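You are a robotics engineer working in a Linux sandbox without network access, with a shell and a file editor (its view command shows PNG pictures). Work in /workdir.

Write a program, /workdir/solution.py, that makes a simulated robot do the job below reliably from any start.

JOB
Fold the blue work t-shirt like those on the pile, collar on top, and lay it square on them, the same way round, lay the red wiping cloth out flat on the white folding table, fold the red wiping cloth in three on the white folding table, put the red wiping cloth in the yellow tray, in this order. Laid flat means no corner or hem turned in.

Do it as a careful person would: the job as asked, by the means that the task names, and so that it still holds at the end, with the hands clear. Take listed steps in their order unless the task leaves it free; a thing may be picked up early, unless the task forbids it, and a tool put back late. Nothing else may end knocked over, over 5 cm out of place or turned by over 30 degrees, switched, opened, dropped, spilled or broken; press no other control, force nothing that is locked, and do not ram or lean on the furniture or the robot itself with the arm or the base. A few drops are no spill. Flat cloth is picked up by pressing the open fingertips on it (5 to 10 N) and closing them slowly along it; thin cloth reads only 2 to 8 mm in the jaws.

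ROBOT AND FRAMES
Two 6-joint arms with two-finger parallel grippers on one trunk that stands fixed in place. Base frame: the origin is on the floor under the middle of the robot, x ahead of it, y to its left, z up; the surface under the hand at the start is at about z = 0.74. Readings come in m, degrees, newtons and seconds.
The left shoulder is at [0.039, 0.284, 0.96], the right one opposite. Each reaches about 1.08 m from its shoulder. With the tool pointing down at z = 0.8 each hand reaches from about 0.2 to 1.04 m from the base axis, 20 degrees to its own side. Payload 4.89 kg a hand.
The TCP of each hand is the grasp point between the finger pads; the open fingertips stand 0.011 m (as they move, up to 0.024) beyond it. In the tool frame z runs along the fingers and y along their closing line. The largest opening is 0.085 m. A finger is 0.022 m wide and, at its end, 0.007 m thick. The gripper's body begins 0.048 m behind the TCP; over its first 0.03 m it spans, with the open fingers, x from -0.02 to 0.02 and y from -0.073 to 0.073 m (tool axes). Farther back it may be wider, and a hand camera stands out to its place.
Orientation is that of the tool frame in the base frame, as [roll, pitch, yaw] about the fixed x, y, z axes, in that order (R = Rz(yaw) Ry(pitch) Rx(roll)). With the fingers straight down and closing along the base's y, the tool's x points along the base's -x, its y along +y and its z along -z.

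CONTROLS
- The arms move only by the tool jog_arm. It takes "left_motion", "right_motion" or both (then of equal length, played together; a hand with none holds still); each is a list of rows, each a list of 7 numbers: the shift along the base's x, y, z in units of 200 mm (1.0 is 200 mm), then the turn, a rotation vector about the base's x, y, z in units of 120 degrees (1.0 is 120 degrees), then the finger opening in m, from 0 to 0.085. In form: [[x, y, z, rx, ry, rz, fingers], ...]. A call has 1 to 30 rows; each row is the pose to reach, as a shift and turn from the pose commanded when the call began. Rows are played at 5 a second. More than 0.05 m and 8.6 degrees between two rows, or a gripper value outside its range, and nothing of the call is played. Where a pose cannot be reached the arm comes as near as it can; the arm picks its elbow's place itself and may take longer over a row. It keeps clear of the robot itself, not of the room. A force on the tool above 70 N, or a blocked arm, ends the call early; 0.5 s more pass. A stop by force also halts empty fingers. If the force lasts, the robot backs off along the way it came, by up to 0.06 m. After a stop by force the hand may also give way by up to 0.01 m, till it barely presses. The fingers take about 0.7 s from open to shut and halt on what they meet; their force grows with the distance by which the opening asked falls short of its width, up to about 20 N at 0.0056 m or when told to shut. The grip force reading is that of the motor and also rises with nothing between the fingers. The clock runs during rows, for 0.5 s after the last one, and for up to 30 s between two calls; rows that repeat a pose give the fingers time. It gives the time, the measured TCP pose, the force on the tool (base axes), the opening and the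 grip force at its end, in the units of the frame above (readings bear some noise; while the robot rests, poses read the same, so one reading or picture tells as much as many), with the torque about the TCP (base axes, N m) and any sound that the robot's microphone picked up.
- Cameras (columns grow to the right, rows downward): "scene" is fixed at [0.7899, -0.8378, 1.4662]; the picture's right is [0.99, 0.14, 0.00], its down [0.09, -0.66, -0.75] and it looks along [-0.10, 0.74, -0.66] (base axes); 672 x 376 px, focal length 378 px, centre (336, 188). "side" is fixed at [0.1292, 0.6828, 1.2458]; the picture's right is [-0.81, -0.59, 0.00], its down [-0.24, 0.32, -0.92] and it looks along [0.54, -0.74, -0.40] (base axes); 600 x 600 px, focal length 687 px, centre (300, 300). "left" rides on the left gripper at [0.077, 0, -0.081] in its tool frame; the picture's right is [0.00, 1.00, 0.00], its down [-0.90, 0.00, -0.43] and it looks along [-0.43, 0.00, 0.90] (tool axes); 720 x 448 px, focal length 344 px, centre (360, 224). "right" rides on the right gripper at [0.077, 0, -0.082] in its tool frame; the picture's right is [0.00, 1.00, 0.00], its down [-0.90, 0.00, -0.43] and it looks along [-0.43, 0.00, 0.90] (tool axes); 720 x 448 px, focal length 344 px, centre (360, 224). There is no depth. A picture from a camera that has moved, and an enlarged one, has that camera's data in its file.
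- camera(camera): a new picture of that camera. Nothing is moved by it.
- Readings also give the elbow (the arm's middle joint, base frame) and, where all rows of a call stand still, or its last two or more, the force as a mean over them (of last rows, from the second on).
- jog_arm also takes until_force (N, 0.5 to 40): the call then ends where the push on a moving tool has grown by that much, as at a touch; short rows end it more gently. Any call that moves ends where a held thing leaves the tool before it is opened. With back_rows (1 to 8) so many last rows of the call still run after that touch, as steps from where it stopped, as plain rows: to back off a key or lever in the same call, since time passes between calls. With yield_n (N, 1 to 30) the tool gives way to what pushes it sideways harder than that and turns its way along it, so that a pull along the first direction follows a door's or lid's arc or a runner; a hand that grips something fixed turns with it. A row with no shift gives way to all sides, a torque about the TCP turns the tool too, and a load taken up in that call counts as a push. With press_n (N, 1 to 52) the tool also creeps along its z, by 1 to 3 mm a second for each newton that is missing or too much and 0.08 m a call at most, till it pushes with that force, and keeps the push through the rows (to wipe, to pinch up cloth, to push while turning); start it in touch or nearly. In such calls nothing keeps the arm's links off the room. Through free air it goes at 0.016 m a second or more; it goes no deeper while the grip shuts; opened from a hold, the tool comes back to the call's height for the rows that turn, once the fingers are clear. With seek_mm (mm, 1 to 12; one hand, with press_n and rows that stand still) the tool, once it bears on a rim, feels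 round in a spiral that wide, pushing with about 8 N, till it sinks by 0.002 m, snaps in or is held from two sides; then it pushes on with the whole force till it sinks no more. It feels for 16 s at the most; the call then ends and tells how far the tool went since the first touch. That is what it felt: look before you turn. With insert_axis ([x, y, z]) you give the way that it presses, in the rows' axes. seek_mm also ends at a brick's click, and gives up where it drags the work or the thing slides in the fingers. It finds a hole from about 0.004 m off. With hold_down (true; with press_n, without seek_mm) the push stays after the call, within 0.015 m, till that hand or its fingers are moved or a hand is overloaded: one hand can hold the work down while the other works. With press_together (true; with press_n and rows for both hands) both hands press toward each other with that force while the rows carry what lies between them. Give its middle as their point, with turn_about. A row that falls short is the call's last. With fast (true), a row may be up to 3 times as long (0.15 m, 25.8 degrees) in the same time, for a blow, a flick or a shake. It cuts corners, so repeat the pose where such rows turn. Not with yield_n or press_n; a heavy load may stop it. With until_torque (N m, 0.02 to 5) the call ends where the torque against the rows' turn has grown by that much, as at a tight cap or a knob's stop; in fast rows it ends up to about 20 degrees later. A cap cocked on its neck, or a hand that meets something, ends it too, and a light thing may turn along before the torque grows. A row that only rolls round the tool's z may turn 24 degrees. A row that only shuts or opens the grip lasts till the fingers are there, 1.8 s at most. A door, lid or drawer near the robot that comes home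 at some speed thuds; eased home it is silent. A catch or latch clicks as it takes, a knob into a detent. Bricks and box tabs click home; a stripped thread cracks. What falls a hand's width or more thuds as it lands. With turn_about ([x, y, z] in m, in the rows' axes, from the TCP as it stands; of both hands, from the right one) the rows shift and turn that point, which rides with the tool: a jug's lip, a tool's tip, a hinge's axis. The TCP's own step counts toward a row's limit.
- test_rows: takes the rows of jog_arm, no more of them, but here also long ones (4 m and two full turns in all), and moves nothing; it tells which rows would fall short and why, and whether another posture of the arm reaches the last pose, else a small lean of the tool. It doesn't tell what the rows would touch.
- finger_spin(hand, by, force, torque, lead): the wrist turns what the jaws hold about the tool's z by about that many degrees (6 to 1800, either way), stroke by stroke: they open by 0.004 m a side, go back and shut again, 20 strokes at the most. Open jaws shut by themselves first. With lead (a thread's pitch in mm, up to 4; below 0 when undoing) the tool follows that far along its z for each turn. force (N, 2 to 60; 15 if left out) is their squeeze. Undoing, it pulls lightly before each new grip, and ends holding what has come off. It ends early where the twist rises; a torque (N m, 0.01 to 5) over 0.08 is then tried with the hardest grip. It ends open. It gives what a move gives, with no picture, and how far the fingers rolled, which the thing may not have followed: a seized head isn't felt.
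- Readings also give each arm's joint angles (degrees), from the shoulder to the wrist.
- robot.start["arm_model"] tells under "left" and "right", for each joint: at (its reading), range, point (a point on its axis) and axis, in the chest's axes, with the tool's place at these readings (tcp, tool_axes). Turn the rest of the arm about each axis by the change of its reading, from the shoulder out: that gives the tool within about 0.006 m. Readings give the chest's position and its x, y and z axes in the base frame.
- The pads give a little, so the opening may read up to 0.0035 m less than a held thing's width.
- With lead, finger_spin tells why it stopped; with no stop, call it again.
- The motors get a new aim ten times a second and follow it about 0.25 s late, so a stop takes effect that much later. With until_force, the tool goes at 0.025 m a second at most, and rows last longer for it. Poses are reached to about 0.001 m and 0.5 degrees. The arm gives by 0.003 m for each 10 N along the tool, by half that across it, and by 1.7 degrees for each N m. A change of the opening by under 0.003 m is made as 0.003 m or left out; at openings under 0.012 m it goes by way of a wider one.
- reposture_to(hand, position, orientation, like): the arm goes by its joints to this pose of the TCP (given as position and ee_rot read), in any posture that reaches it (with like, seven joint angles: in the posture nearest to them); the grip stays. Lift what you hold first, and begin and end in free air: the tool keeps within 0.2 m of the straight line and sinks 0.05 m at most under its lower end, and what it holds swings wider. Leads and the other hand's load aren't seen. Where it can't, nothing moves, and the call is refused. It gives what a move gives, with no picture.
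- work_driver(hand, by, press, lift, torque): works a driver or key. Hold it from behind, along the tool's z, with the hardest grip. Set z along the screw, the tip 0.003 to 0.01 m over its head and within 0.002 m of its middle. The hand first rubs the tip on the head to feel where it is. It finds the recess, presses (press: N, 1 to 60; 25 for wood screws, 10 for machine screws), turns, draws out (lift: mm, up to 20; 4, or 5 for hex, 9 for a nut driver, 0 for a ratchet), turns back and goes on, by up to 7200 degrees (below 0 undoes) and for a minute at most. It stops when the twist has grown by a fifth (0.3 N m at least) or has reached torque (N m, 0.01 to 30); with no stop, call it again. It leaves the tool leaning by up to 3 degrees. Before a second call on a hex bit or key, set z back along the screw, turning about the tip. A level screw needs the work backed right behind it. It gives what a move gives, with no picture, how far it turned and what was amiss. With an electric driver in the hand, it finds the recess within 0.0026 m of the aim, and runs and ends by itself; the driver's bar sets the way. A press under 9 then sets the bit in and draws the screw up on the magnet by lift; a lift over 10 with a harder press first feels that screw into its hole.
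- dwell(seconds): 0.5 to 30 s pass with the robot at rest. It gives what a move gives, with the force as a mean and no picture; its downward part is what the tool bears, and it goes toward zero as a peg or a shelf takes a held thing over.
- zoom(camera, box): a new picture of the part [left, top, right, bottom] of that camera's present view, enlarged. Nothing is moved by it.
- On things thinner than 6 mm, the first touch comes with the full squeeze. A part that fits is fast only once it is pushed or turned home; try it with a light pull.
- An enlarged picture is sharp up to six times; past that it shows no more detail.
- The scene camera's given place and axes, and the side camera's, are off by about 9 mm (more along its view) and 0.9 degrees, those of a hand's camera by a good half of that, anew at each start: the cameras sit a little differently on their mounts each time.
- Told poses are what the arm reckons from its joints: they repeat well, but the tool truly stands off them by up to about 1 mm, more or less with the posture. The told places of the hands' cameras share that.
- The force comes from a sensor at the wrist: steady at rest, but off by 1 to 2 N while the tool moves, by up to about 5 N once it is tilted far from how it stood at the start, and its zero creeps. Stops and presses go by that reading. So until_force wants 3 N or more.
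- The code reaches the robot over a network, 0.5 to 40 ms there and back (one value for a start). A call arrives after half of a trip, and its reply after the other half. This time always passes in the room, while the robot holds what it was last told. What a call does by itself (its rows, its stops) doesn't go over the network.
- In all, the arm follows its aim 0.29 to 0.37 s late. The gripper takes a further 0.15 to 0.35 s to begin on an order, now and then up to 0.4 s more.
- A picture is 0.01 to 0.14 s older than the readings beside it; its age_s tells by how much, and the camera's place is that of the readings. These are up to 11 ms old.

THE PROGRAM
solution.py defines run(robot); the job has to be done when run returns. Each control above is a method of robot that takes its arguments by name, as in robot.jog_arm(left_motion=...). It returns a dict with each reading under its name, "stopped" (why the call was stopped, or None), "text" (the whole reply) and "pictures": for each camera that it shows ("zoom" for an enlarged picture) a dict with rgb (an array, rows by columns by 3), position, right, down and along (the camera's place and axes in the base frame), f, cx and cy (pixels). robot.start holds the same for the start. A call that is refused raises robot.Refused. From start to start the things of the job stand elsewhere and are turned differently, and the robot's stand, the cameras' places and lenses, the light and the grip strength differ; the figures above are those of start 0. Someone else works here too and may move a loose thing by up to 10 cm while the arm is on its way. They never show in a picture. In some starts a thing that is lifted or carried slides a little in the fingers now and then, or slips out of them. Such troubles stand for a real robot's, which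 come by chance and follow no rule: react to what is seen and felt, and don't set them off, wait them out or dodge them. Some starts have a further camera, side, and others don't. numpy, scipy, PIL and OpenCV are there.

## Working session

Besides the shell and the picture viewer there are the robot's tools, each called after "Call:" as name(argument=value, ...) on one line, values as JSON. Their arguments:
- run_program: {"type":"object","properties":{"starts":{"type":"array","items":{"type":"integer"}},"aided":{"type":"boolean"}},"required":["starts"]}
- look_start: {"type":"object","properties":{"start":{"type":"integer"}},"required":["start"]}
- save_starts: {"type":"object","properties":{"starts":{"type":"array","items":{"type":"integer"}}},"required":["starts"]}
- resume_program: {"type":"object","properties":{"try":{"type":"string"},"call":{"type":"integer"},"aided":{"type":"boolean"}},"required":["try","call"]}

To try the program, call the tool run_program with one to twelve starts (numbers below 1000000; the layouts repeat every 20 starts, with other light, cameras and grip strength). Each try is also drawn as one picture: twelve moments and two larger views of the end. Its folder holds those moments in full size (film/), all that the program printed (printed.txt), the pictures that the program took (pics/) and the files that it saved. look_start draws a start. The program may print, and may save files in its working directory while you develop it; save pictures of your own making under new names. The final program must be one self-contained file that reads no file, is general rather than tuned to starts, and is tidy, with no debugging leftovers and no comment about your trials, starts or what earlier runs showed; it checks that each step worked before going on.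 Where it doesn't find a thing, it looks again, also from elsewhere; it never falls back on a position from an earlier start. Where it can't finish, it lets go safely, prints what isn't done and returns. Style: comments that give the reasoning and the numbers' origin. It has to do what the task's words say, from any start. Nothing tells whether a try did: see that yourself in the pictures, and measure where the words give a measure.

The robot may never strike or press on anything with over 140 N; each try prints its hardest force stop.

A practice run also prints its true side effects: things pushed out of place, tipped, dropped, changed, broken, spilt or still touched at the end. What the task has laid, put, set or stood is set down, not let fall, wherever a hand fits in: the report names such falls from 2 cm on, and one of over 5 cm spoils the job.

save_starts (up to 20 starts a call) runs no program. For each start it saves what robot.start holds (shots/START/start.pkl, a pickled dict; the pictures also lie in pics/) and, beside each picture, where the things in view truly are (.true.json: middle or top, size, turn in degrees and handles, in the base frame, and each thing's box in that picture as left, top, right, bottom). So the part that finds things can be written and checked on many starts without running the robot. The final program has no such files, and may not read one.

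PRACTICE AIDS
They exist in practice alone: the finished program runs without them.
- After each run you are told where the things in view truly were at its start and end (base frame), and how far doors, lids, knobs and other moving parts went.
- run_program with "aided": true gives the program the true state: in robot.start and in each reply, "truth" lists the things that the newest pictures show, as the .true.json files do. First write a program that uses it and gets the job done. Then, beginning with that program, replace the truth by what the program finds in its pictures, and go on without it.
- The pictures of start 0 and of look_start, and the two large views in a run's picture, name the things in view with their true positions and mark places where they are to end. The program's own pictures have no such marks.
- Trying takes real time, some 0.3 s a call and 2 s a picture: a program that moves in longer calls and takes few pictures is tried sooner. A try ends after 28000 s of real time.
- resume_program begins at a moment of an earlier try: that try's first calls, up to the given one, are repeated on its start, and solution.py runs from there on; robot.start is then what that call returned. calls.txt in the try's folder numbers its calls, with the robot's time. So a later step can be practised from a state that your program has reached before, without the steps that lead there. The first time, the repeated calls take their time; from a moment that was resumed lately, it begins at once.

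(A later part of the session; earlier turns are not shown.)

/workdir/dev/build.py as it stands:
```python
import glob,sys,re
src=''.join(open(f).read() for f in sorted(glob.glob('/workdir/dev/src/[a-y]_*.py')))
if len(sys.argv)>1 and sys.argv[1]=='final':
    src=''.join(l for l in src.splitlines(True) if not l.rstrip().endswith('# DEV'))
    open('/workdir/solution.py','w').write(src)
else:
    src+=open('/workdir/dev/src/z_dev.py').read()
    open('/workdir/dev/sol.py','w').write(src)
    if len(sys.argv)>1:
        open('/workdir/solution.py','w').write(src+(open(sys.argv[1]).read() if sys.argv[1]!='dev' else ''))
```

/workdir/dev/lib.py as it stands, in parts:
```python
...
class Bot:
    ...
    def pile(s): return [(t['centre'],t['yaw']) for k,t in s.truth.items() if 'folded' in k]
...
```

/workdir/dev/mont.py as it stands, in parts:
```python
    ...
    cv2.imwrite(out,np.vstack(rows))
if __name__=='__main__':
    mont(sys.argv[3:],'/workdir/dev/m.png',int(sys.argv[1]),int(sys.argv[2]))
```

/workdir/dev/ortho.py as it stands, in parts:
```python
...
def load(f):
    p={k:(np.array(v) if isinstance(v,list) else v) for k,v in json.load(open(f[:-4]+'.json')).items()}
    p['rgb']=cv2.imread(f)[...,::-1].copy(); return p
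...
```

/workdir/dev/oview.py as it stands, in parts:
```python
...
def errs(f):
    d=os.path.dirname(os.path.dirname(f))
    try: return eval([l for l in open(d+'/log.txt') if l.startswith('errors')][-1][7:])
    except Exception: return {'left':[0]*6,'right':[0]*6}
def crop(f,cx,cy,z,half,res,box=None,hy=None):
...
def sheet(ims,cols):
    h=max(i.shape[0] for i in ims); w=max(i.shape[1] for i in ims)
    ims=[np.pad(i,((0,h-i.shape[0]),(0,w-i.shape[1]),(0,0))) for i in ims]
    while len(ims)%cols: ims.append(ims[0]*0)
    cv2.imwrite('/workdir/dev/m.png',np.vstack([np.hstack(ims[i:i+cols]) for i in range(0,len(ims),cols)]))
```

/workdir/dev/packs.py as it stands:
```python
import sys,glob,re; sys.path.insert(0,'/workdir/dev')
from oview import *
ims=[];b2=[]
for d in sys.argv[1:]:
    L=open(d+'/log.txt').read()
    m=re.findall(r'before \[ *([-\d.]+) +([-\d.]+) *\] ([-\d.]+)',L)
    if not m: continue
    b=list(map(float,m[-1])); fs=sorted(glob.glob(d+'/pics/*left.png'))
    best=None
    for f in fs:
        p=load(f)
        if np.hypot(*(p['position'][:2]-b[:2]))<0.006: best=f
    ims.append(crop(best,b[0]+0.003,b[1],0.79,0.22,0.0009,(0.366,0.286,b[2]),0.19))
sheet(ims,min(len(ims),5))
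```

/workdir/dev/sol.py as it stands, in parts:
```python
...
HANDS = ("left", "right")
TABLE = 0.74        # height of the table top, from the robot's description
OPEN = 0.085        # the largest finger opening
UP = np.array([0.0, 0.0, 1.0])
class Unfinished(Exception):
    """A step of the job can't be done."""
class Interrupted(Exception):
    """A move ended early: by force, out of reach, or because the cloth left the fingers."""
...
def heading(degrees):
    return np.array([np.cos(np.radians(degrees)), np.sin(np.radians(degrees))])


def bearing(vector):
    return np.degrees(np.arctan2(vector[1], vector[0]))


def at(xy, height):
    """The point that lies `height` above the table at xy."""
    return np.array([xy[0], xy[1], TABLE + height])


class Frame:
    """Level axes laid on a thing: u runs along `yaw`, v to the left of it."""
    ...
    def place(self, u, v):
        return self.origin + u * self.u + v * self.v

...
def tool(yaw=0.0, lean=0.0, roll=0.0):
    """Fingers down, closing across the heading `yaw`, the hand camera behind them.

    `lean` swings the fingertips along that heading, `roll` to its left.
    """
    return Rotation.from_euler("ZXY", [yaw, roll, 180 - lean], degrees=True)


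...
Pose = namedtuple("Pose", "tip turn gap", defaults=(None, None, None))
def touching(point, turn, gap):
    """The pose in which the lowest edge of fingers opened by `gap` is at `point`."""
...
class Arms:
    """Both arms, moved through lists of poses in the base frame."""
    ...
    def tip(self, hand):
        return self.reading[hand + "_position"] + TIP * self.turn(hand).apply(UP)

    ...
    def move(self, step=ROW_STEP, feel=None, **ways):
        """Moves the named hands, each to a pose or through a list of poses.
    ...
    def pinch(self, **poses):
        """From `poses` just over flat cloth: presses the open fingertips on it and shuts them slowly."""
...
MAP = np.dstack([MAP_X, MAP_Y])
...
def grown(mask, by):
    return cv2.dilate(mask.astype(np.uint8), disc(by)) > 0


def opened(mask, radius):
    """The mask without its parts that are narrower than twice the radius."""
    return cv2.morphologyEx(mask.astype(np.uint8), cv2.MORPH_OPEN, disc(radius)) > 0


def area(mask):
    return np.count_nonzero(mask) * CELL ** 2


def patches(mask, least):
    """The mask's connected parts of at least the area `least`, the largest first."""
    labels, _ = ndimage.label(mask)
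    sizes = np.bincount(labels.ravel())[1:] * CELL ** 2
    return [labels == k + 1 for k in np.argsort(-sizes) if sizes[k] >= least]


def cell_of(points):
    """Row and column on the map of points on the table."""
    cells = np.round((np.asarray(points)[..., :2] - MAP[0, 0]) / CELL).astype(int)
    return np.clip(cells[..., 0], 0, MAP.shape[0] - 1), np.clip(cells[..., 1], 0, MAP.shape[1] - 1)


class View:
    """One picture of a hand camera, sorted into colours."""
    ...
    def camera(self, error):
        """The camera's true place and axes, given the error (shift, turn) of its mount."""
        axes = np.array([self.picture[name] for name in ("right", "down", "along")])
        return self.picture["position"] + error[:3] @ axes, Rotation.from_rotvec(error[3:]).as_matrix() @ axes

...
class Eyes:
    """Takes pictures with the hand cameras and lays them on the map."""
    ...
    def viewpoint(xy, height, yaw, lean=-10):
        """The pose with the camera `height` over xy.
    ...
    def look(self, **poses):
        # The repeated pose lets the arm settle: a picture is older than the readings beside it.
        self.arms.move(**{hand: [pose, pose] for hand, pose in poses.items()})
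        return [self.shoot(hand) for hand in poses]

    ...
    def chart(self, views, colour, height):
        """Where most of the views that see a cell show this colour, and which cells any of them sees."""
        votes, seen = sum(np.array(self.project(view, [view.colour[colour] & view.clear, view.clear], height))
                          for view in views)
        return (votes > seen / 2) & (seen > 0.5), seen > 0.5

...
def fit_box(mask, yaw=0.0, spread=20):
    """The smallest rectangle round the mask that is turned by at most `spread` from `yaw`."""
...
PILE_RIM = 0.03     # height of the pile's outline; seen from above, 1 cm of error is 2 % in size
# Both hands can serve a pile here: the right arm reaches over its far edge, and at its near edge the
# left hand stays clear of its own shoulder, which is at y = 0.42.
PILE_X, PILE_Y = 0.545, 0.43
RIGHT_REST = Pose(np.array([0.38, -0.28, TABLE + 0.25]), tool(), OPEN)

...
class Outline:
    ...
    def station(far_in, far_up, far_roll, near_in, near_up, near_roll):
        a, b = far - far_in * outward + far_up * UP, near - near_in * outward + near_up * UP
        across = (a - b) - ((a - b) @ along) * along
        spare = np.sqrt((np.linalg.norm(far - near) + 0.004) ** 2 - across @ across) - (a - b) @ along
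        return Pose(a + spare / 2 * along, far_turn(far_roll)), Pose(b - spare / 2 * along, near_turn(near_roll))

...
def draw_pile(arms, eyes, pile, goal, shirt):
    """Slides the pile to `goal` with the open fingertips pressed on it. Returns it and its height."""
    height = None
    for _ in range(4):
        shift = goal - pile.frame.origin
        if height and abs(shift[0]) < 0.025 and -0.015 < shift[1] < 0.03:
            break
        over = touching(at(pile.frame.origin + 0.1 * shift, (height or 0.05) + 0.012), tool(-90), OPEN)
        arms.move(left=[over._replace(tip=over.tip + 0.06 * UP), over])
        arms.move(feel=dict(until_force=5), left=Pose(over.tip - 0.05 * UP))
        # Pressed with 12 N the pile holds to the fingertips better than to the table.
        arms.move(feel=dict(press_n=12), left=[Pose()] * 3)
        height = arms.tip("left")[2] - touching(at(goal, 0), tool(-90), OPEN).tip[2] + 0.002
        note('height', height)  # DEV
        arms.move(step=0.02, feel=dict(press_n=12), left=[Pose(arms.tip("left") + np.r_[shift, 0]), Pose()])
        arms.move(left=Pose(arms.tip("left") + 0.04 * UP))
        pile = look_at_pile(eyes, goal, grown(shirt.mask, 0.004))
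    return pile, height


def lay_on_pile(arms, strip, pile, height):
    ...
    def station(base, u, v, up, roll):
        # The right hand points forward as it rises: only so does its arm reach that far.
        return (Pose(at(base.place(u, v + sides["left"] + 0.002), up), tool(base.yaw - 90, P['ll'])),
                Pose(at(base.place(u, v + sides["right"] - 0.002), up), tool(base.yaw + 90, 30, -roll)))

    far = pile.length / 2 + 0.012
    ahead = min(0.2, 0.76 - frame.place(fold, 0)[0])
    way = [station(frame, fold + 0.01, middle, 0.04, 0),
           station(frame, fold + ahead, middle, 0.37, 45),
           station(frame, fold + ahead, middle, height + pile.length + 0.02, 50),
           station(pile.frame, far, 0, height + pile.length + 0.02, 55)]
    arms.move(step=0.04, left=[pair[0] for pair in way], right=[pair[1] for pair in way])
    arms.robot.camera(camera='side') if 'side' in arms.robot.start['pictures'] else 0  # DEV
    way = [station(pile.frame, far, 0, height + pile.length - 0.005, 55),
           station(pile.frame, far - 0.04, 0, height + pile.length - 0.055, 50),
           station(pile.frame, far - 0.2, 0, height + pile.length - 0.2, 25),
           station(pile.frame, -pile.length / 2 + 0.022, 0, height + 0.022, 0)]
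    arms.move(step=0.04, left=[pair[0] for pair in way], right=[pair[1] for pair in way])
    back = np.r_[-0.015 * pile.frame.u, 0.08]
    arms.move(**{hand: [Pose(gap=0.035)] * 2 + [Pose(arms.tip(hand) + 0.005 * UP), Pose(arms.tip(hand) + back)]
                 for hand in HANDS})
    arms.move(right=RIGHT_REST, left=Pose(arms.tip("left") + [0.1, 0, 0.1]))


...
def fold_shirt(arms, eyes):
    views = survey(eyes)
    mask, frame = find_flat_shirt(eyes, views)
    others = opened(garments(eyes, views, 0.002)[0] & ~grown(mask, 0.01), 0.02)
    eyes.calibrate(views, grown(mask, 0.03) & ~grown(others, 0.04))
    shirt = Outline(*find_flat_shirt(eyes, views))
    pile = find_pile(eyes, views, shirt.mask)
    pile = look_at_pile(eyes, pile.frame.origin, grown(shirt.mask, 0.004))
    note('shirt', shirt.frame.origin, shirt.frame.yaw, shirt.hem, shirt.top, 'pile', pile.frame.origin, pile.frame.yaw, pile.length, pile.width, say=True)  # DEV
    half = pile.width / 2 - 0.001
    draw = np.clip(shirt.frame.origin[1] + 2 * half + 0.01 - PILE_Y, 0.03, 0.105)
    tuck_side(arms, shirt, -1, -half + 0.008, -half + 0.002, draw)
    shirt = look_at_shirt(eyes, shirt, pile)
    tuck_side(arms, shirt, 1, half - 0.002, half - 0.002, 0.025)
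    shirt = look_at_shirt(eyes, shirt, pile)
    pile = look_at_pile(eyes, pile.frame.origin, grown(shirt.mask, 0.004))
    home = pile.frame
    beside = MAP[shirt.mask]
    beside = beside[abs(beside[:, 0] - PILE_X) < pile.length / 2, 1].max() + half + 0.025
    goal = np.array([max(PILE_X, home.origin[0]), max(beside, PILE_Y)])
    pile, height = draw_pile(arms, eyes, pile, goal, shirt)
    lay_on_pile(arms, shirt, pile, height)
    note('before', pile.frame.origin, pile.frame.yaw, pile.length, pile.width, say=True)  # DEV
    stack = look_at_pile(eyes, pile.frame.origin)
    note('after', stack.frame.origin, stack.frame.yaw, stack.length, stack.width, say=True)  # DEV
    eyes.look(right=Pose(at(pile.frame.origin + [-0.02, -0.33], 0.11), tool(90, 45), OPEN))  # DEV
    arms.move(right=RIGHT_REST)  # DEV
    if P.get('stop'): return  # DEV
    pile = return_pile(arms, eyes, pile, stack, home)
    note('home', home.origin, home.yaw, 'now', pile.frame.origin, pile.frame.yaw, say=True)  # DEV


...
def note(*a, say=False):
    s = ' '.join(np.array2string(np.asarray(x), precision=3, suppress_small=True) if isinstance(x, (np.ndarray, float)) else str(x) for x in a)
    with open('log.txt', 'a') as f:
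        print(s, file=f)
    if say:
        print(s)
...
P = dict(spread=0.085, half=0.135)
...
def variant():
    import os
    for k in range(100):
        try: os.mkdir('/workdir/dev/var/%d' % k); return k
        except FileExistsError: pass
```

View /workdir/dev/m.png

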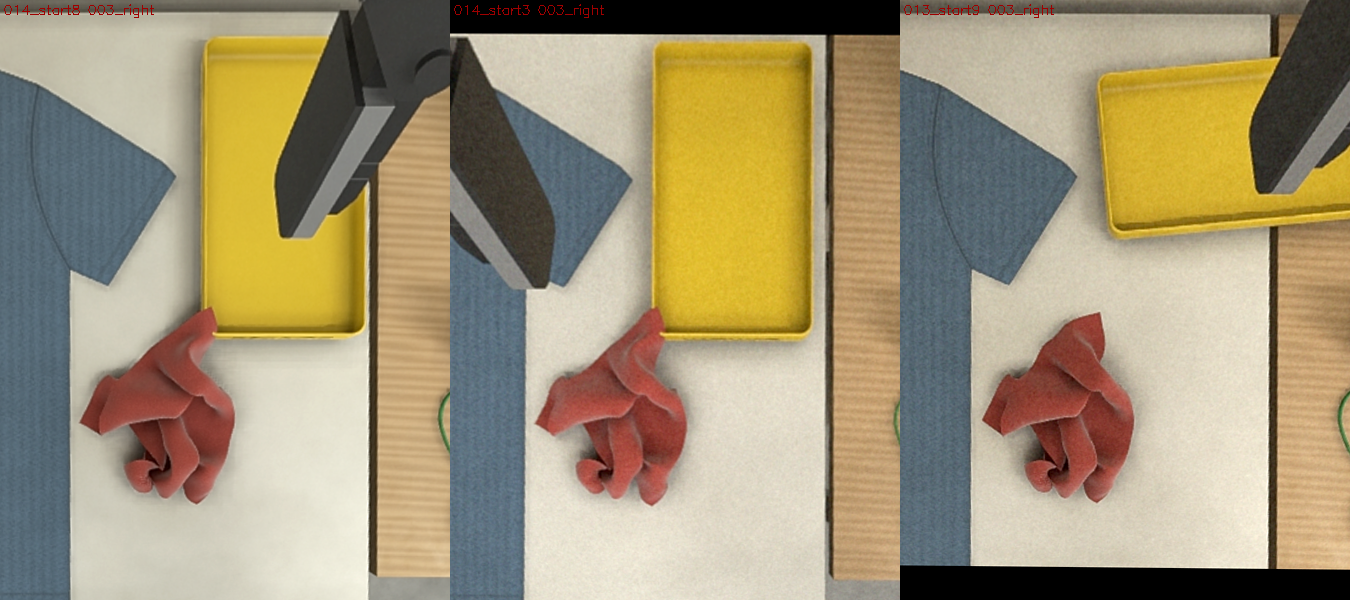

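```bash
cd /workdir/dev; python3 - <<'E'
import re
s=open('src/c_shirt.py').read()
s=s.replace('''# Both hands can serve a pile here: the right arm reaches over its far edge, and at its near edge the
# left hand stays clear of its own shoulder, which is at y = 0.42.
PILE_X, PILE_Y = 0.545, 0.43
''','''# Both hands can serve a pile that is this far ahead and no farther left: the right arm reaches over
# its far edge, and at its near edge the left hand stays clear of its own shoulder.
PILE_X, PILE_Y = 0.515, 0.38
''')
s=s.replace("tool(base.yaw + 90, 30, -roll)))","tool(base.yaw + 90, 30 + roll / 6, -roll)))")
s=s.replace('''0.37, 45),
           station(frame, fold + ahead, middle, height + pile.length + 0.02, 50),
           station(pile.frame, far, 0, height + pile.length + 0.02, 55)]''','''0.37, 45),
           station(frame, fold + ahead, middle, height + pile.length + 0.02, 55),
           station(pile.frame, far, 0, height + pile.length + 0.02, 68)]''')
s=s.replace('''height + pile.length - 0.005, 55),
           station(pile.frame, far - 0.04, 0, height + pile.length - 0.055, 50),
           station(pile.frame, far - 0.2, 0, height + pile.length - 0.2, 25),''','''height + pile.length - 0.005, 68),
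           station(pile.frame, far - 0.04, 0, height + pile.length - 0.055, 60),
           station(pile.frame, far - 0.2, 0, height + pile.length - 0.2, 27),''')
s=s.replace("2 * half + 0.01 - PILE_Y, 0.03, 0.105)","2 * half + 0.05 - PILE_Y, 0.03, 0.12)")
s=s.replace("+ half + 0.025\n","+ half + 0.02\n")
s=s.replace("max(beside, PILE_Y)])","beside])")
s=s.replace("if height and abs(shift[0]) < 0.025 and -0.015 < shift[1] < 0.03:","if height and abs(shift[0]) < 0.02 and -0.015 < shift[1] < 0.03:")
s=s.replace("    note('home', home.origin","    eyes.spot = shirt0  # DEV\n    note('home', home.origin")
s=s.replace("    half = pile.width / 2 - 0.001\n","    half = pile.width / 2 - 0.001\n    shirt0 = shirt  # DEV\n")
open('src/c_shirt.py','w').write(s)
E
cat > src/d_cloth.py <<'E'


# ---------------------------------------------------------------------------- the wiping cloth

# A pointed place on an outline: `inward` halves its angle, `doubt` is 0 for a clean right angle.
Corner = namedtuple("Corner", "point inward angle doubt")


def outline_of(eyes, view, colour, height):
    """The outline of the picture's largest patch of this colour, as points 1 mm apart on the table."""
    contours, _ = cv2.findContours(view.colour[colour].astype(np.uint8), cv2.RETR_EXTERNAL, cv2.CHAIN_APPROX_NONE)
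    if not contours:
        return None
    pixels = ndimage.gaussian_filter1d(max(contours, key=cv2.contourArea)[:, 0].astype(float), 1, axis=0, mode="wrap")
    points = view.points(np.r_[pixels, pixels[:1]], height, eyes.error[view.hand])[:, :2]
    run = np.r_[0, np.cumsum(np.linalg.norm(np.diff(points, axis=0), axis=1))]
    return np.column_stack([np.interp(np.arange(0, run[-1], 0.001), run, column) for column in points.T])


def corners_of(outline):
    """The outline's pointed places, those most like a corner of the cloth first.

    A corner has two straight sides that meet in a point; where a fold sticks out, it is rounded.
    """
    def angles(reach):
        ahead, behind = np.roll(outline, -reach, axis=0) - outline, np.roll(outline, reach, axis=0) - outline
        return (bearing(behind.T) - bearing(ahead.T)) % 360

    wide, close = angles(20), angles(7)
    sharp = (wide + close) / 2
    corners = []
    for k in np.flatnonzero((sharp == ndimage.minimum_filter1d(sharp, 31, mode="wrap")) & (sharp < 130)):
        ends, directions, bends = [], [], []
        for way in (1, -1):
            side = outline[(k + way * np.arange(4, 26)) % len(outline)]
            _, spread, axes = np.linalg.svd(side - side.mean(axis=0))
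            directions.append(axes[0] * np.sign(axes[0] @ (side[-1] - side[0])))
            ends.append(side.mean(axis=0))
            bends.append(spread[1] / np.sqrt(len(side)))
        angle = np.degrees(np.arccos(directions[0] @ directions[1]))
        inward = heading(bearing(directions[0]) + angle / 2)
        apex = ends[0] + directions[0] * np.linalg.lstsq(np.column_stack(directions), ends[1] - ends[0], rcond=None)[0][0]
        blunt = (outline[k] - apex) @ inward * np.tan(np.radians(angle / 2))
        corners.append(Corner(outline[k], inward, angle, (round(float(blunt) * 1000, 1), round(float(sum(bends)) * 1000, 2), int(close[k] - wide[k]))))
    return corners
E
python3 build.py; cat > t_corn.py <<'E'
import sys,glob; sys.path.insert(0,'/workdir/dev')
from oview import *
import sol
class E: pass
def show(f,res=0.0009,half=0.2):
    p=load(f); h=f[:-4].split('_')[-1]; v=sol.View(h,p); e=E(); e.error={k:np.array(x) for k,x in errs(f).items()}
    o=sol.outline_of(e,v,'red',0.003); c=(o.max(0)+o.min(0))/2
    im=crop(f,c[0],c[1],0.743,half,res)
    px=lambda q:(int(round((half-(q[1]-c[1]))/res)),int(round((half-(q[0]-c[0]))/res)))
    for i,k in enumerate(sol.corners_of(o)):
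        cv2.line(im,px(k.point),px(k.point+0.03*k.inward),(0,255,0),1)
        q=px(k.point-0.012*k.inward)
        cv2.putText(im,'%d %s'%(k.angle,k.doubt if isinstance(k.doubt,tuple) else '%.1f'%k.doubt),(max(0,q[0]-30),q[1]),0,0.38,(120,0,0),1)
    return im
if __name__=='__main__':
    sheet([show(f,float(sys.argv[2]),float(sys.argv[3])) for f in sys.argv[4:]],int(sys.argv[1]))
E
python3 t_corn.py 3 0.0008 0.18 /workdir/runs/{014_start8,014_start3,013_start9,014_start14,013_start2,011_start19}/pics/003_right.png
```

```text
(no output)
```

View /workdir/dev/m.png

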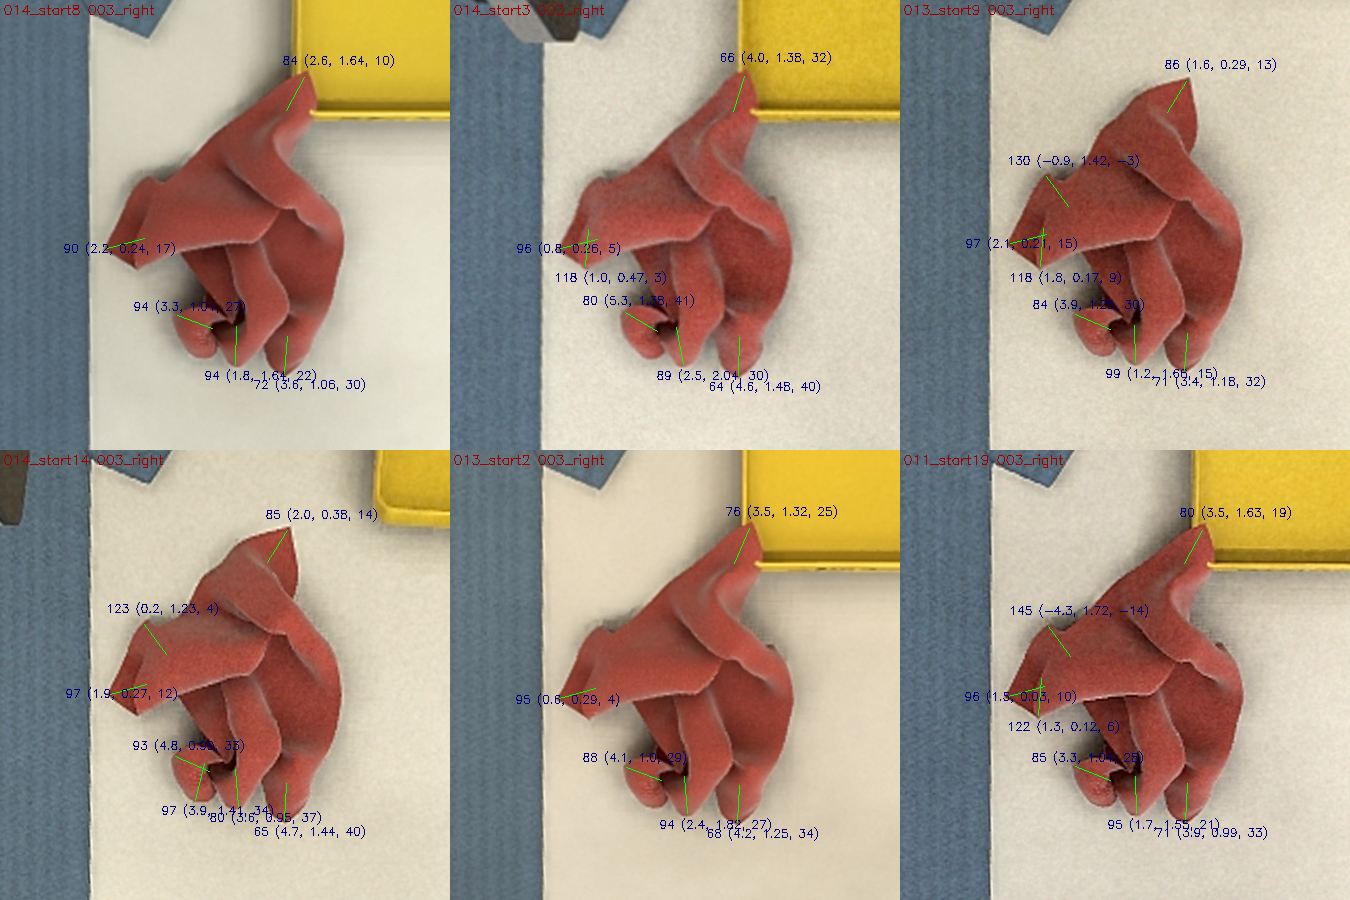

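```bash
cd /workdir/dev; python3 - <<'E'
s=open('src/d_cloth.py').read()
i=s.index("        ends, directions, bends = [], [], []")
s=s[:i]+'''        directions, bend = [], 0
        for way in (1, -1):
            side = outline[(k + way * np.arange(4, 26)) % len(outline)]
            _, spread, axes = np.linalg.svd(side - side.mean(axis=0))
            directions.append(axes[0] * np.sign(axes[0] @ (side[-1] - side[0])))
            bend += spread[1] / np.sqrt(len(side))
        angle = (bearing(directions[1]) - bearing(directions[0])) % 360
        # Straight sides stray by about 0.3 mm in the picture, those of a fold by 1 mm and more.
        corners.append(Corner(outline[k], heading(bearing(directions[0]) + angle / 2), angle,
                              bend / 0.0005 + abs(angle - 90) / 12))
    return sorted(corners, key=lambda corner: corner.doubt)


def wrapped(degrees):
    return (degrees + 180) % 360 - 180


Cloth = namedtuple("Cloth", "mask middle outline corners")


def look_at_cloth(eyes, near):
    """The wiping cloth, seen whole from right above it."""
    for _ in range(4):
        view, = eyes.look(right=eyes.viewpoint(near, 0.48, 60, -13))
        mask, seen = eyes.chart([view], "red", 0.003)
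        found = patches(mask, 0.003)
        middle = MAP[found[0]].mean(axis=0)
        if seen[grown(found[0], 0.01)].all():
            outline = outline_of(eyes, view, "red", 0.003)
            tray = grown(opened(eyes.chart([view], "yellow", 0.02)[0], 0.01), 0.035)
            corners = [corner for corner in corners_of(outline) if not tray[cell_of(corner.point)]]
            box = fit_box(found[0], 0, 45)  # DEV
            note('cloth', middle, 'area', area(found[0]), 'box', box.frame.yaw, box.length, box.width, 'corners', *['%s %d %.1f' % (c.point.round(3), c.angle, c.doubt) for c in corners[:5]], say=True)  # DEV
            return Cloth(found[0], middle, outline, corners)
        near = middle
    raise Unfinished("the wiping cloth can't be seen")


INSET = 0.032
NIP = 0.036


def corner_grip(hand, corner, turned, lean_from=None):
    """The pose that pinches a corner, closing along the line that halves it."""
    # Of the two ways round, the one that leaves the wrist most room for the turn to come.
    easy = -25 if hand == "left" else 25
    yaw = min((wrapped(bearing(corner.inward) + way - easy) + easy for way in (90, -90)),
              key=lambda yaw: abs(yaw + turned / 2 - easy))
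    lean = 0 if lean_from is None else 15 * np.sign(heading(yaw) @ (lean_from - corner.point))
    return touching(at(corner.point + INSET * corner.inward, 0.005), tool(yaw, lean), NIP), yaw


def pull_cloth(arms, corner, goal):
    """Draws the cloth by one corner to `goal`."""
    way = goal - corner.point
    turned = wrapped(bearing(-way) - bearing(corner.inward))
    grip, yaw = corner_grip("right", corner, turned)
    arms.move(right=[grip._replace(tip=grip.tip + 0.1 * UP), grip._replace(tip=grip.tip + 0.03 * UP)])
    if not arms.pinch(right=grip):
        raise Interrupted("the pinch is empty")
    arms.move(right=[Pose(grip.tip + 0.03 * UP), Pose(at(goal, 0.03), tool(yaw + turned)), Pose(at(goal + 0.02 * way / np.linalg.norm(way), 0.004))])
    let_go(arms, ["right"])


def let_go(arms, hands, gap=NIP):
    arms.move(**{hand: [Pose(gap=gap)] * 3 + [Pose(arms.tip(hand) + 0.01 * UP), Pose(arms.tip(hand) + 0.1 * UP)] for hand in hands})


def spread_cloth(arms, pair, spot):
    """Lifts the cloth by two corners, stretches the hem between them and lays it out round `spot`."""
    corners = dict(zip(HANDS, sorted(pair, key=lambda corner: -corner.point[1])))
    hem = corners["left"].point - corners["right"].point
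    held = Frame((corners["left"].point + corners["right"].point) / 2, bearing(hem) - 90)
    # The cloth stays on the side of the hem where it lies, so that the corners aren't twisted.
    body = np.sign(sum(corner.inward @ held.u for corner in pair))
    grips, yaws = {}, {}
    for hand, side in zip(HANDS, (1, -1)):
        inward = bearing([body, -side])
        turned = wrapped(inward - bearing(corners[hand].inward) + held.yaw) - held.yaw
        grips[hand], yaw = corner_grip(hand, corners[hand], turned, held.origin)
        yaws[hand] = (yaw, turned)
    arms.move(**{hand: [pose._replace(tip=pose.tip + 0.15 * UP), pose._replace(tip=pose.tip + 0.03 * UP)]
                 for hand, pose in grips.items()})
    if not arms.pinch(**grips):
        raise Interrupted("the pinch is empty")
    apart = np.linalg.norm((arms.tip("left") - arms.tip("right"))[:2])

    def station(ahead, up, apart):
        return {hand: Pose(at(spot + [body * ahead, side * apart / 2], up), tool(sum(yaws[hand])))
                for hand, side in zip(HANDS, (1, -1))}

    def follow(*stations, **options):
        arms.move(**{hand: [poses[hand] for poses in stations] for hand in HANDS}, **options)

    follow({hand: Pose(arms.tip(hand) + 0.12 * UP, tool(yaws[hand][0] + yaws[hand][1] / 2)) for hand in HANDS}, station(0.15, 0.34, apart))
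    follow(station(0.15, 0.34, 0.5), feel=dict(until_force=P['stretch']))
    apart = arms.tip("left")[1] - arms.tip("right")[1] - 0.008
    note('apart', apart, say=True)  # DEV
    arms.robot.camera(camera='side') if 'side' in arms.robot.start['pictures'] else 0  # DEV
    drop = apart + 0.02
    follow(station(0.17, drop + 0.015, apart), station(0.16, drop - 0.005, apart), station(0.11, drop - 0.045, apart),
           station(0.14 - drop, 0.02, apart), station(0.11 - drop, 0.003, apart), step=0.04)
    let_go(arms, HANDS)
    arms.move(left=LEFT_REST)


LEFT_REST = Pose(np.array([0.48, 0.33, TABLE + 0.25]), tool(), OPEN)
'''
open('src/d_cloth.py','w').write(s)
E
cat > e2.py <<'E'
def cloth_trial(arms, eyes, spot, near):
    P['stretch']=4
    arms.move(left=[Pose(arms.tip('left')+0.02*UP),LEFT_REST])
    c = look_at_cloth(eyes, near)
    good=[k for k in c.corners if k.doubt<2.2]
    if len(good)<2:
        k=c.corners[0]; d=k.point-c.middle
        pull_cloth(arms,k,k.point+0.15*np.array([0,1.]))
        c = look_at_cloth(eyes, c.middle+[0,0.1])
    for _ in range(2):
        pairs=[(a.doubt+b.doubt,i,j) for i,a in enumerate(c.corners) for j,b in enumerate(c.corners) if i<j and 0.12<np.linalg.norm(a.point-b.point)<0.34]
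        _,i,j=min(pairs)
        spread_cloth(arms,(c.corners[i],c.corners[j]),spot)
        c = look_at_cloth(eyes, spot)
def run(robot):
    P.update([dict(spread=0.06,ll=15),dict(spread=0.056,ll=15),dict(spread=0.06,ll=25)][variant()%3]); print(P)
    arms = Arms(robot); eyes = Eyes(arms)
    try:
        fold_shirt(arms, eyes)
        note('SHIRT DONE')
        f=eyes.spot.frame
        cloth_trial(arms, eyes, f.place(-0.2,-0.06), f.place(-0.24,-0.36))
    except Exception:
        import traceback; print(traceback.format_exc()[-900:])
    note('errors', repr({h: list(map(float, e.round(5))) for h, e in eyes.error.items()}))
E
rm -rf var/*; python3 build.py e2.py; python3 t_corn.py 3 0.0008 0.18 /workdir/runs/{014_start8,014_start3,013_start9}/pics/003_right.png; python3 - <<'E'
import sys; sys.path.insert(0,'/workdir/dev')
from t_corn import *
for d in ('014_start8','013_start9'):
    f='/workdir/runs/%s/pics/003_right.png'%d
    p=load(f); v=sol.View('right',p); e=E(); e.error={k:np.array(x) for k,x in errs(f).items()}
    print([(k.point.round(3),round(sol.bearing(k.inward)),round(k.angle),round(k.doubt,1)) for k in sol.corners_of(sol.outline_of(e,v,'red',0.003))])
E
```

```text
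[(array([ 0.48 , -0.204]), -74, 91, np.float64(0.5)), (array([ 0.426, -0.26 ]), -110, 95, np.float64(2.4)), (array([ 0.38 , -0.346]), -4, 73, np.float64(3.6)), (array([ 0.387, -0.306]), -2, 95, np.float64(3.7)), (array([ 0.616, -0.362]), 150, 84, np.float64(3.8))]
[(array([ 0.561, -0.297]), 148, 86, np.float64(0.9)), (array([ 0.431, -0.155]), -76, 97, np.float64(1.0)), (array([ 0.413, -0.18 ]), -5, 119, np.float64(2.7)), (array([ 0.374, -0.208]), -113, 85, np.float64(2.9)), (array([ 0.329, -0.295]), -5, 71, np.float64(3.9)), (array([ 0.336, -0.256]), 2, 99, np.float64(4.1)), (array([ 0.484, -0.184]), -143, 131, np.float64(6.2))]
```

Call:
run_program(starts=[3,8,14], aided=true)

```text
start 3: the program ran to its end; ended at 165 s after 68 calls; force stops 0; side effects: wiper is still touched; picture: runs/015_start3/film.png
truly, at the start (base frame, m): blue work t-shirt middle [0.668, 0.26, 0.742], its own corners (two of the hem, then the upper outer ends) [[0.301, 0.509, 0.742], [0.301, 0.011, 0.742], [0.85, -0.102, 0.741], [0.85, 0.622, 0.741]], the middle of its top edge [0.982, 0.26, 0.742], 100% lying open; red wiping cloth middle [0.532, -0.11, 0.757], its own corners [[0.472, -0.055, 0.741], [0.426, -0.146, 0.741], [0.664, -0.157, 0.773], [0.528, 0.0, 0.741]], 33% lying open; white folding table top [0.655, 0.262, 0.74], turned 90.0 degrees; wiper tray top [0.805, -0.245, 0.744], turned -90.0 degrees; yellow tray middle [0.805, -0.245, 0.755], turned -90.0 degrees; green lead middle [0.521, -0.51, 0.743]
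truly, at the end (base frame, m): blue work t-shirt middle [0.496, 0.71, 0.792], its own corners (two of the hem, then the upper outer ends) [[0.635, 0.761, 0.784], [0.645, 0.674, 0.793], [0.58, 0.708, 0.786], [0.576, 0.695, 0.801]], the middle of its top edge [0.672, 0.715, 0.781], 28% lying open; red wiping cloth middle [0.516, 0.033, 0.75], its own corners [[0.405, -0.032, 0.741], [0.475, -0.099, 0.741], [0.651, 0.058, 0.741], [0.551, 0.185, 0.741]], 50% lying open; white folding table top [0.655, 0.262, 0.74], turned 90.0 degrees; wiper tray top [0.805, -0.245, 0.744], turned -90.0 degrees; yellow tray middle [0.805, -0.245, 0.755], turned -90.0 degrees
{'spread': 0.056, 'half': 0.135, 'll': 15}
shirt [0.774 0.26 ] 0. -0.473 0.224 pile [0.5   0.713] 1. 0.359 0.287
shirt [0.772 0.141] hem -0.471 top 0.222 edges [[-0.116 -0.136 -0.138 -0.138 -0.142 -0.094]
 [ 0.248  0.25   0.25   0.338  0.352  0.26 ]]
shirt [0.775 0.167] hem -0.468 top 0.221 edges [[-0.146 -0.142 -0.142 -0.142 -0.144 -0.146]
 [ 0.144  0.138  0.136  0.136  0.14   0.142]]
before [0.514 0.48 ] 2.5 0.359 0.286
after [0.507 0.479] 0. 0.378 0.298
home [0.499 0.713] 1.25 now [0.512 0.71 ] 1.25
cloth [ 0.539 -0.113] area 0.025 box 35.75 0.191 0.203 corners [ 0.529 -0.004] 96 1.8 [ 0.475 -0.059] 88 2.4 [ 0.434 -0.107] 91 2.7 [ 0.514 -0.027] 124 3.7 [ 0.428 -0.147] 75 3.9
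cloth [0.523 0.033] area 0.037 box 44.75 0.256 0.202 corners [0.661 0.046] 87 0.6 [ 0.392 -0.021] 88 0.8 [0.51  0.186] 86 1.0 [ 0.496 -0.116] 86 1.5 [ 0.434 -0.075] 115 6.7
Traceback (most recent call last):
  File "solution.py", line 801, in run
    cloth_trial(arms, eyes, f.place(-0.2,-0.06), f.place(-0.24,-0.36))
    ~~~~~~~~~~~^^^^^^^^^^^^^^^^^^^^^^^^^^^^^^^^^^^^^^^^^^^^^^^^^^^^^^^
  File "solution.py", line 792, in cloth_trial
    spread_cloth(arms,(c.corners[i],c.corners[j]),spot)
    ~~~~~~~~~~~~^^^^^^^^^^^^^^^^^^^^^^^^^^^^^^^^^^^^^^^
  File "solution.py", line 726, in spread_cloth
    raise Interrupted("the pinch is empty")
<run_path>.Interrupted: the pinch is empty

start 8: the program ran to its end; ended at 171 s after 71 calls; force stops 0; side effects: wiper is still touched; picture: runs/015_start8/film.png
truly, at the start (base frame, m): blue work t-shirt middle [0.618, 0.06, 0.742], its own corners (two of the hem, then the upper outer ends) [[0.251, 0.309, 0.742], [0.251, -0.189, 0.742], [0.801, -0.302, 0.741], [0.8, 0.422, 0.741]], the middle of its top edge [0.931, 0.06, 0.742], 100% lying open; red wiping cloth middle [0.482, -0.31, 0.757], its own corners [[0.422, -0.255, 0.741], [0.376, -0.346, 0.741], [0.614, -0.357, 0.773], [0.478, -0.2, 0.741]], 33% lying open; white folding table top [0.605, 0.063, 0.74], turned 90.0 degrees; wiper tray top [0.755, -0.445, 0.744], turned -90.0 degrees; yellow tray middle [0.755, -0.445, 0.755], turned -90.0 degrees
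truly, at the end (base frame, m): blue work t-shirt middle [0.411, 0.473, 0.793], its own corners (two of the hem, then the upper outer ends) [[0.553, 0.544, 0.789], [0.56, 0.456, 0.793], [0.491, 0.496, 0.784], [0.491, 0.429, 0.799]], the middle of its top edge [0.591, 0.476, 0.781], 28% lying open; red wiping cloth middle [0.477, -0.17, 0.75], its own corners [[0.364, -0.236, 0.741], [0.431, -0.288, 0.74], [0.603, -0.147, 0.741], [0.49, -0.024, 0.742]], 50% lying open; white folding table top [0.605, 0.063, 0.74], turned 90.0 degrees; wiper tray top [0.755, -0.445, 0.744], turned -90.0 degrees; yellow tray middle [0.755, -0.445, 0.755], turned -90.0 degrees; green plug middle [0.361, -0.678, 0.747], turned 90.0 degrees; green lead middle [0.471, -0.71, 0.743]
{'spread': 0.06, 'half': 0.135, 'll': 15}
shirt [0.724 0.06 ] 0.25 -0.472 0.226 pile [0.44  0.476] 3.5 0.36 0.287
shirt [0.723 0.028] hem -0.472 top 0.223 edges [[-0.135 -0.131 -0.134 -0.137 -0.135 -0.137]
 [ 0.251  0.251  0.25   0.275  0.275  0.261]]
shirt [0.724 0.054] hem -0.47 top 0.218 edges [[-0.129 -0.133 -0.134 -0.135 -0.143 -0.145]
 [ 0.137  0.141  0.138  0.137  0.139  0.145]]
before [0.506 0.367] 4. 0.36 0.287
after [0.498 0.362] 2.5 0.376 0.306
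home [0.44  0.477] 3.75 now [0.43  0.475] 3.75
cloth [ 0.49  -0.314] area 0.025 box 36.25 0.191 0.203 corners [ 0.48  -0.205] 91 0.8 [ 0.386 -0.308] 90 2.2 [ 0.425 -0.259] 86 2.3 [ 0.465 -0.227] 126 3.4 [ 0.38  -0.346] 68 4.0
cloth [ 0.479 -0.169] area 0.037 box -43.75 0.193 0.26 corners [ 0.617 -0.151] 88 0.6 [ 0.453 -0.32 ] 87 1.1 [ 0.356 -0.233] 98 1.9 [ 0.465 -0.027] 104 4.5
Traceback (most recent call last):
  File "solution.py", line 801, in run
    cloth_trial(arms, eyes, f.place(-0.2,-0.06), f.place(-0.24,-0.36))
    ~~~~~~~~~~~^^^^^^^^^^^^^^^^^^^^^^^^^^^^^^^^^^^^^^^^^^^^^^^^^^^^^^^
  File "solution.py", line 792, in cloth_trial
    spread_cloth(arms,(c.corners[i],c.corners[j]),spot)
    ~~~~~~~~~~~~^^^^^^^^^^^^^^^^^^^^^^^^^^^^^^^^^^^^^^^
  File "solution.py", line 726, in spread_cloth
    raise Interrupted("the pinch is empty")
<run_path>.Interrupted: the pinch is empty

start 14: the program ran to its end; ended at 37 s after 17 calls; force stops 0; side effects: work tee is still touched; picture: runs/015_start14/film.png
truly, at the start (base frame, m): blue work t-shirt middle [0.718, 0.16, 0.742], its own corners (two of the hem, then the upper outer ends) [[0.351, 0.409, 0.742], [0.351, -0.089, 0.742], [0.901, -0.202, 0.741], [0.9, 0.522, 0.741]], the middle of its top edge [1.031, 0.16, 0.742], 100% lying open; red wiping cloth middle [0.583, -0.209, 0.756], its own corners [[0.522, -0.156, 0.741], [0.476, -0.246, 0.741], [0.714, -0.249, 0.741], [0.579, -0.102, 0.741]], 34% lying open; white folding table top [0.705, 0.163, 0.74], turned 90.0 degrees; wiper tray top [0.883, -0.418, 0.744], turned 87.0 degrees; yellow tray middle [0.883, -0.418, 0.755], turned 87.0 degrees; green lead middle [0.571, -0.61, 0.743]; green plug middle [0.461, -0.578, 0.747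], turned 90.0 degrees; folded blue t-shirt middle [0.555, 0.613, 0.769], turned -89.0 degrees
truly, at the end (base frame, m): blue work t-shirt middle [0.719, 0.093, 0.744], its own corners (two of the hem, then the upper outer ends) [[0.351, 0.293, 0.742], [0.356, 0.017, 0.741], [0.915, 0.11, 0.741], [0.903, 0.404, 0.741]], the middle of its top edge [1.024, 0.043, 0.742], 78% lying open; red wiping cloth middle [0.583, -0.209, 0.756], its own corners [[0.522, -0.156, 0.741], [0.476, -0.246, 0.741], [0.714, -0.249, 0.741], [0.579, -0.102, 0.741]], 34% lying open; white folding table top [0.705, 0.163, 0.74], turned 90.0 degrees; wiper tray top [0.883, -0.418, 0.744], turned 87.0 degrees; yellow tray middle [0.883, -0.418, 0.755], turned 87.0 degrees
{'spread': 0.06, 'half': 0.135, 'll': 25}
shirt [0.824 0.16 ] 0. -0.473 0.226 pile [0.551 0.615] 0. 0.358 0.286
Traceback (most recent call last):
  File "solution.py", line 798, in run
    fold_shirt(arms, eyes)
    ~~~~~~~~~~^^^^^^^^^^^^
  File "solution.py", line 590, in fold_shirt
    tuck_side(arms, shirt, -1, -half + 0.008, -half + 0.002, draw)
    ~~~~~~~~~^^^^^^^^^^^^^^^^^^^^^^^^^^^^^^^^^^^^^^^^^^^^^^^^^^^^^
  File "solution.py", line 487, in tuck_side
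    arms.move(left=loose + [Pose(far + 0.02 * outward + 0.08 * UP), Pose(far + [-0.1, 0.03, 0.2])],
    ~~~~~~~~~^^^^^^^^^^^^^^^^^^^^^^^^^^^^^^^^^^^^^^^^^^^^^^^^^^^^^^^^^^^^^^^^^^^^^^^^^^^^^^^^^^^^^^
  File "solution.py", line 146, in move
    raise Interrupted("a pose was out of reach")
<run_path>.Interrupted: a pose was out of reach
```

```bash
cd /workdir; tail -n 6 runs/015_start14/log.txt | cut -c1-260; for s in 3 8; do sed -n '/SHIRT DONE/,$p' runs/015_start$s/log.txt | cut -c1-250; done; python3 dev/t_corn.py 2 0.0008 0.2 $(ls runs/015_start3/pics/*right.png | tail -1 | xargs realpath) $(ls runs/015_start8/pics/*right.png | tail -1| xargs realpath); cp dev/m.png dev/m1.png; python3 dev/packs.py runs/015_start3 runs/015_start8; python3 - <<'E'
import cv2,sys; sys.path.insert(0,'/workdir/dev')
from oview import sheet
import numpy as np
a=cv2.imread('/workdir/dev/m1.png'); b=cv2.imread('/workdir/dev/m.png')
b=cv2.resize(b,None,fx=500/b.shape[0],fy=500/b.shape[0]); cv2.imwrite('/workdir/dev/m.png',np.hstack([a[:500],b[:500]]))
E
```

```text
 21.3 real   5 rows 23 l [0.987 0.02  0.777] err 0.000 F [0.8, 0.3, -0.1] gap 0.0491 r [0.377 0.026 0.766] err 0.001 F [0.4, 0.1, 0.6] gap 0.0497   
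 22.4 real   3 rows  2 l [0.987 0.02  0.747] err 0.000 F [0.8, 0.3, -0.6] gap 0.0491 r [0.378 0.026 0.748] err 0.001 F [0.4, 0.1, 0.8] gap 0.0497   
 29.6 real  58 rows  3 l [0.988 0.02  0.747] err 0.001 F [-0.3, 0.9, 6.9] gap 0.0032 r [0.378 0.026 0.747] err 0.001 F [1.1, 0.5, 8.2] gap 0.0052 {'press_n': 7, 'insert_axis': [0, 0, -1]}  
 35.2 real  50 rows 23 l [ 0.985 -0.073  0.762] err 0.005 F [0.1, 0.1, -0.5] gap 0.0032 r [ 0.376 -0.068  0.765] err 0.003 F [-0.1, 0.5, -0.8] gap 0.0032   
 37.1 real  14 rows  8 l [ 0.985 -0.073  0.762] err 0.226 F [0.4, -0.1, -0.5] gap 0.0352 r [ 0.376 -0.073  0.782] err 0.167 F [-0.7, 0.3, -0.8] gap 0.0352   
errors {'left': [0.0047, 0.00105, -0.00373, 0.01523, 0.00262, 0.00296], 'right': [0.00061, -0.00787, -0.00629, 0.0078, 0.01566, -0.00238]}
SHIRT DONE
131.6 real   4 rows 12 l [0.481 0.33  0.99 ] err 0.001 F [-0.1, 0.9, -0.1] gap 0.0853   
134.0 real   2 rows  9 r [ 0.559 -0.055  1.099] err 0.001 F [0.0, -1.0, 0.2] gap 0.0853   
   TRUTH folded bl centre [0.517, 0.703, 0.769] yaw -89.0
cloth [ 0.539 -0.113] area 0.025 box 35.75 0.191 0.203 corners [ 0.529 -0.004] 96 1.8 [ 0.475 -0.059] 88 2.4 [ 0.434 -0.107] 91 2.7 [ 0.514 -0.027] 124 3.7 [ 0.428 -0.147] 75 3.9
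136.4 real   3 rows  8 r [ 0.538 -0.036  0.773] err 0.001 F [-0.2, 0.4, 0.2] gap 0.0360   
137.4 real   3 rows  2 r [ 0.538 -0.034  0.743] err 0.001 F [-0.1, 0.0, 0.2] gap 0.0360   
140.3 real   9 rows  3 r [ 0.538 -0.035  0.743] err 0.001 F [-0.6, 0.2, 7.4] gap 0.0028 {'press_n': 7, 'insert_axis': [0, 0, -1]}  
142.3 real   8 rows  7 r [0.529 0.167 0.743] err 0.002 F [-0.4, -0.9, 5.4] gap 0.0028   
145.6 real   9 rows  6 r [0.529 0.166 0.841] err 0.002 F [-0.2, -0.1, -0.2] gap 0.0357   
148.0 real   2 rows  9 r [0.564 0.03  1.1  ] err 0.001 F [0.2, 1.1, 0.8] gap 0.0849   
   TRUTH red wipin centre [0.517, 0.034, 0.75] own_corners [[0.389, -0.021, 0.741], [0.476, -0.098, 0.741], [0.665, 0.047, 0.741], [0.548, 0.185, 0.741]] corners [[0.389, -0.021, 0.741], [0.499, -0.115, 0.751], [0.665, 0.047, 0.741], [0.515, 0.187, 0
cloth [0.523 0.033] area 0.037 box 44.75 0.256 0.202 corners [0.661 0.046] 87 0.6 [ 0.392 -0.021] 88 0.8 [0.51  0.186] 86 1.0 [ 0.496 -0.116] 86 1.5 [ 0.434 -0.075] 115 6.7
153.0 real   5 rows 21 l [0.629 0.049 0.776] err 0.000 F [0.1, 0.7, 0.6] gap 0.0363 r [ 0.423 -0.018  0.776] err 0.000 F [-0.1, 0.7, 0.1] gap 0.0363   
154.0 real   2 rows  2 l [0.629 0.048 0.745] err 0.001 F [-0.4, 0.2, 0.8] gap 0.0363 r [ 0.424 -0.017  0.746] err 0.001 F [-0.9, 0.5, 0.3] gap 0.0363   
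164.8 real  31 rows  3 l [0.63  0.049 0.744] err 0.002 F [-1.0, 0.4, 6.8] gap 0.0000 r [ 0.424 -0.017  0.744] err 0.002 F [-1.4, -0.7, 8.0] gap 0.0000 {'press_n': 7, 'insert_axis': [0, 0, -1]}  
errors {'left': [-0.00043, -0.00151, 0.01434, 0.00593, 0.00651, -0.00515], 'right': [-0.00135, 0.00466, 0.00355, -0.00472, 0.00417, -0.00465]}
SHIRT DONE
135.2 real   3 rows 12 l [0.48  0.329 0.99 ] err 0.001 F [0.3, 0.3, -0.4] gap 0.0852   
137.7 real   2 rows  9 r [ 0.512 -0.256  1.1  ] err 0.001 F [-0.6, 0.4, 0.5] gap 0.0852   
   TRUTH folded bl centre [0.434, 0.471, 0.769] yaw -84.0
   TRUTH folded bl centre [0.438, 0.475, 0.75] yaw -87.0
cloth [ 0.49  -0.314] area 0.025 box 36.25 0.191 0.203 corners [ 0.48  -0.205] 91 0.8 [ 0.386 -0.308] 90 2.2 [ 0.425 -0.259] 86 2.3 [ 0.465 -0.227] 126 3.4 [ 0.38  -0.346] 68 4.0
140.0 real   4 rows  8 r [ 0.487 -0.237  0.773] err 0.001 F [0.4, -0.4, 0.5] gap 0.0360   
141.1 real   3 rows  2 r [ 0.489 -0.236  0.743] err 0.001 F [0.2, -0.4, 1.2] gap 0.0360   
147.9 real  21 rows  3 r [ 0.489 -0.236  0.743] err 0.000 F [0.3, -0.5, 5.7] gap 0.0040 {'press_n': 7, 'insert_axis': [0, 0, -1]}  
149.9 real   8 rows  7 r [ 0.479 -0.034  0.743] err 0.002 F [0.3, -1.3, 3.7] gap 0.0032   
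152.4 real   6 rows  6 r [ 0.48  -0.035  0.842] err 0.002 F [0.2, -0.3, -0.5] gap 0.0364   
155.0 real   2 rows  9 r [ 0.516 -0.169  1.1  ] err 0.000 F [-0.2, 0.3, 0.4] gap 0.0852   
   TRUTH red wipin centre [0.471, -0.168, 0.751] own_corners [[0.364, -0.235, 0.741], [0.433, -0.304, 0.741], [0.619, -0.15, 0.741], [0.489, -0.024, 0.741]] corners [[0.355, -0.23, 0.754], [0.452, -0.318, 0.755], [0.619, -0.15, 0.741], [0.489, -0.024
cloth [ 0.479 -0.169] area 0.037 box -43.75 0.193 0.26 corners [ 0.617 -0.151] 88 0.6 [ 0.453 -0.32 ] 87 1.1 [ 0.356 -0.233] 98 1.9 [ 0.465 -0.027] 104 4.5
158.8 real   4 rows 15 l [ 0.585 -0.147  0.776] err 0.000 F [1.5, 0.1, -0.2] gap 0.0368 r [ 0.449 -0.288  0.775] err 0.001 F [0.9, -0.4, 1.0] gap 0.0356   
159.9 real   2 rows  2 l [ 0.586 -0.147  0.745] err 0.001 F [1.4, 0.8, -0.1] gap 0.0368 r [ 0.45  -0.288  0.746] err 0.000 F [0.8, 0.1, 1.0] gap 0.0356   
170.7 real  36 rows  3 l [ 0.586 -0.147  0.744] err 0.002 F [1.1, 0.5, 5.5] gap 0.0000 r [ 0.451 -0.288  0.744] err 0.002 F [0.6, -0.2, 4.7] gap 0.0020 {'press_n': 7, 'insert_axis': [0, 0, -1]}  
errors {'left': [0.00071, -0.00108, -0.00641, 0.00289, 0.00044, 0.00272], 'right': [-0.00273, -0.0057, -0.00884, -0.00749, 0.00844, -0.00198]}
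```

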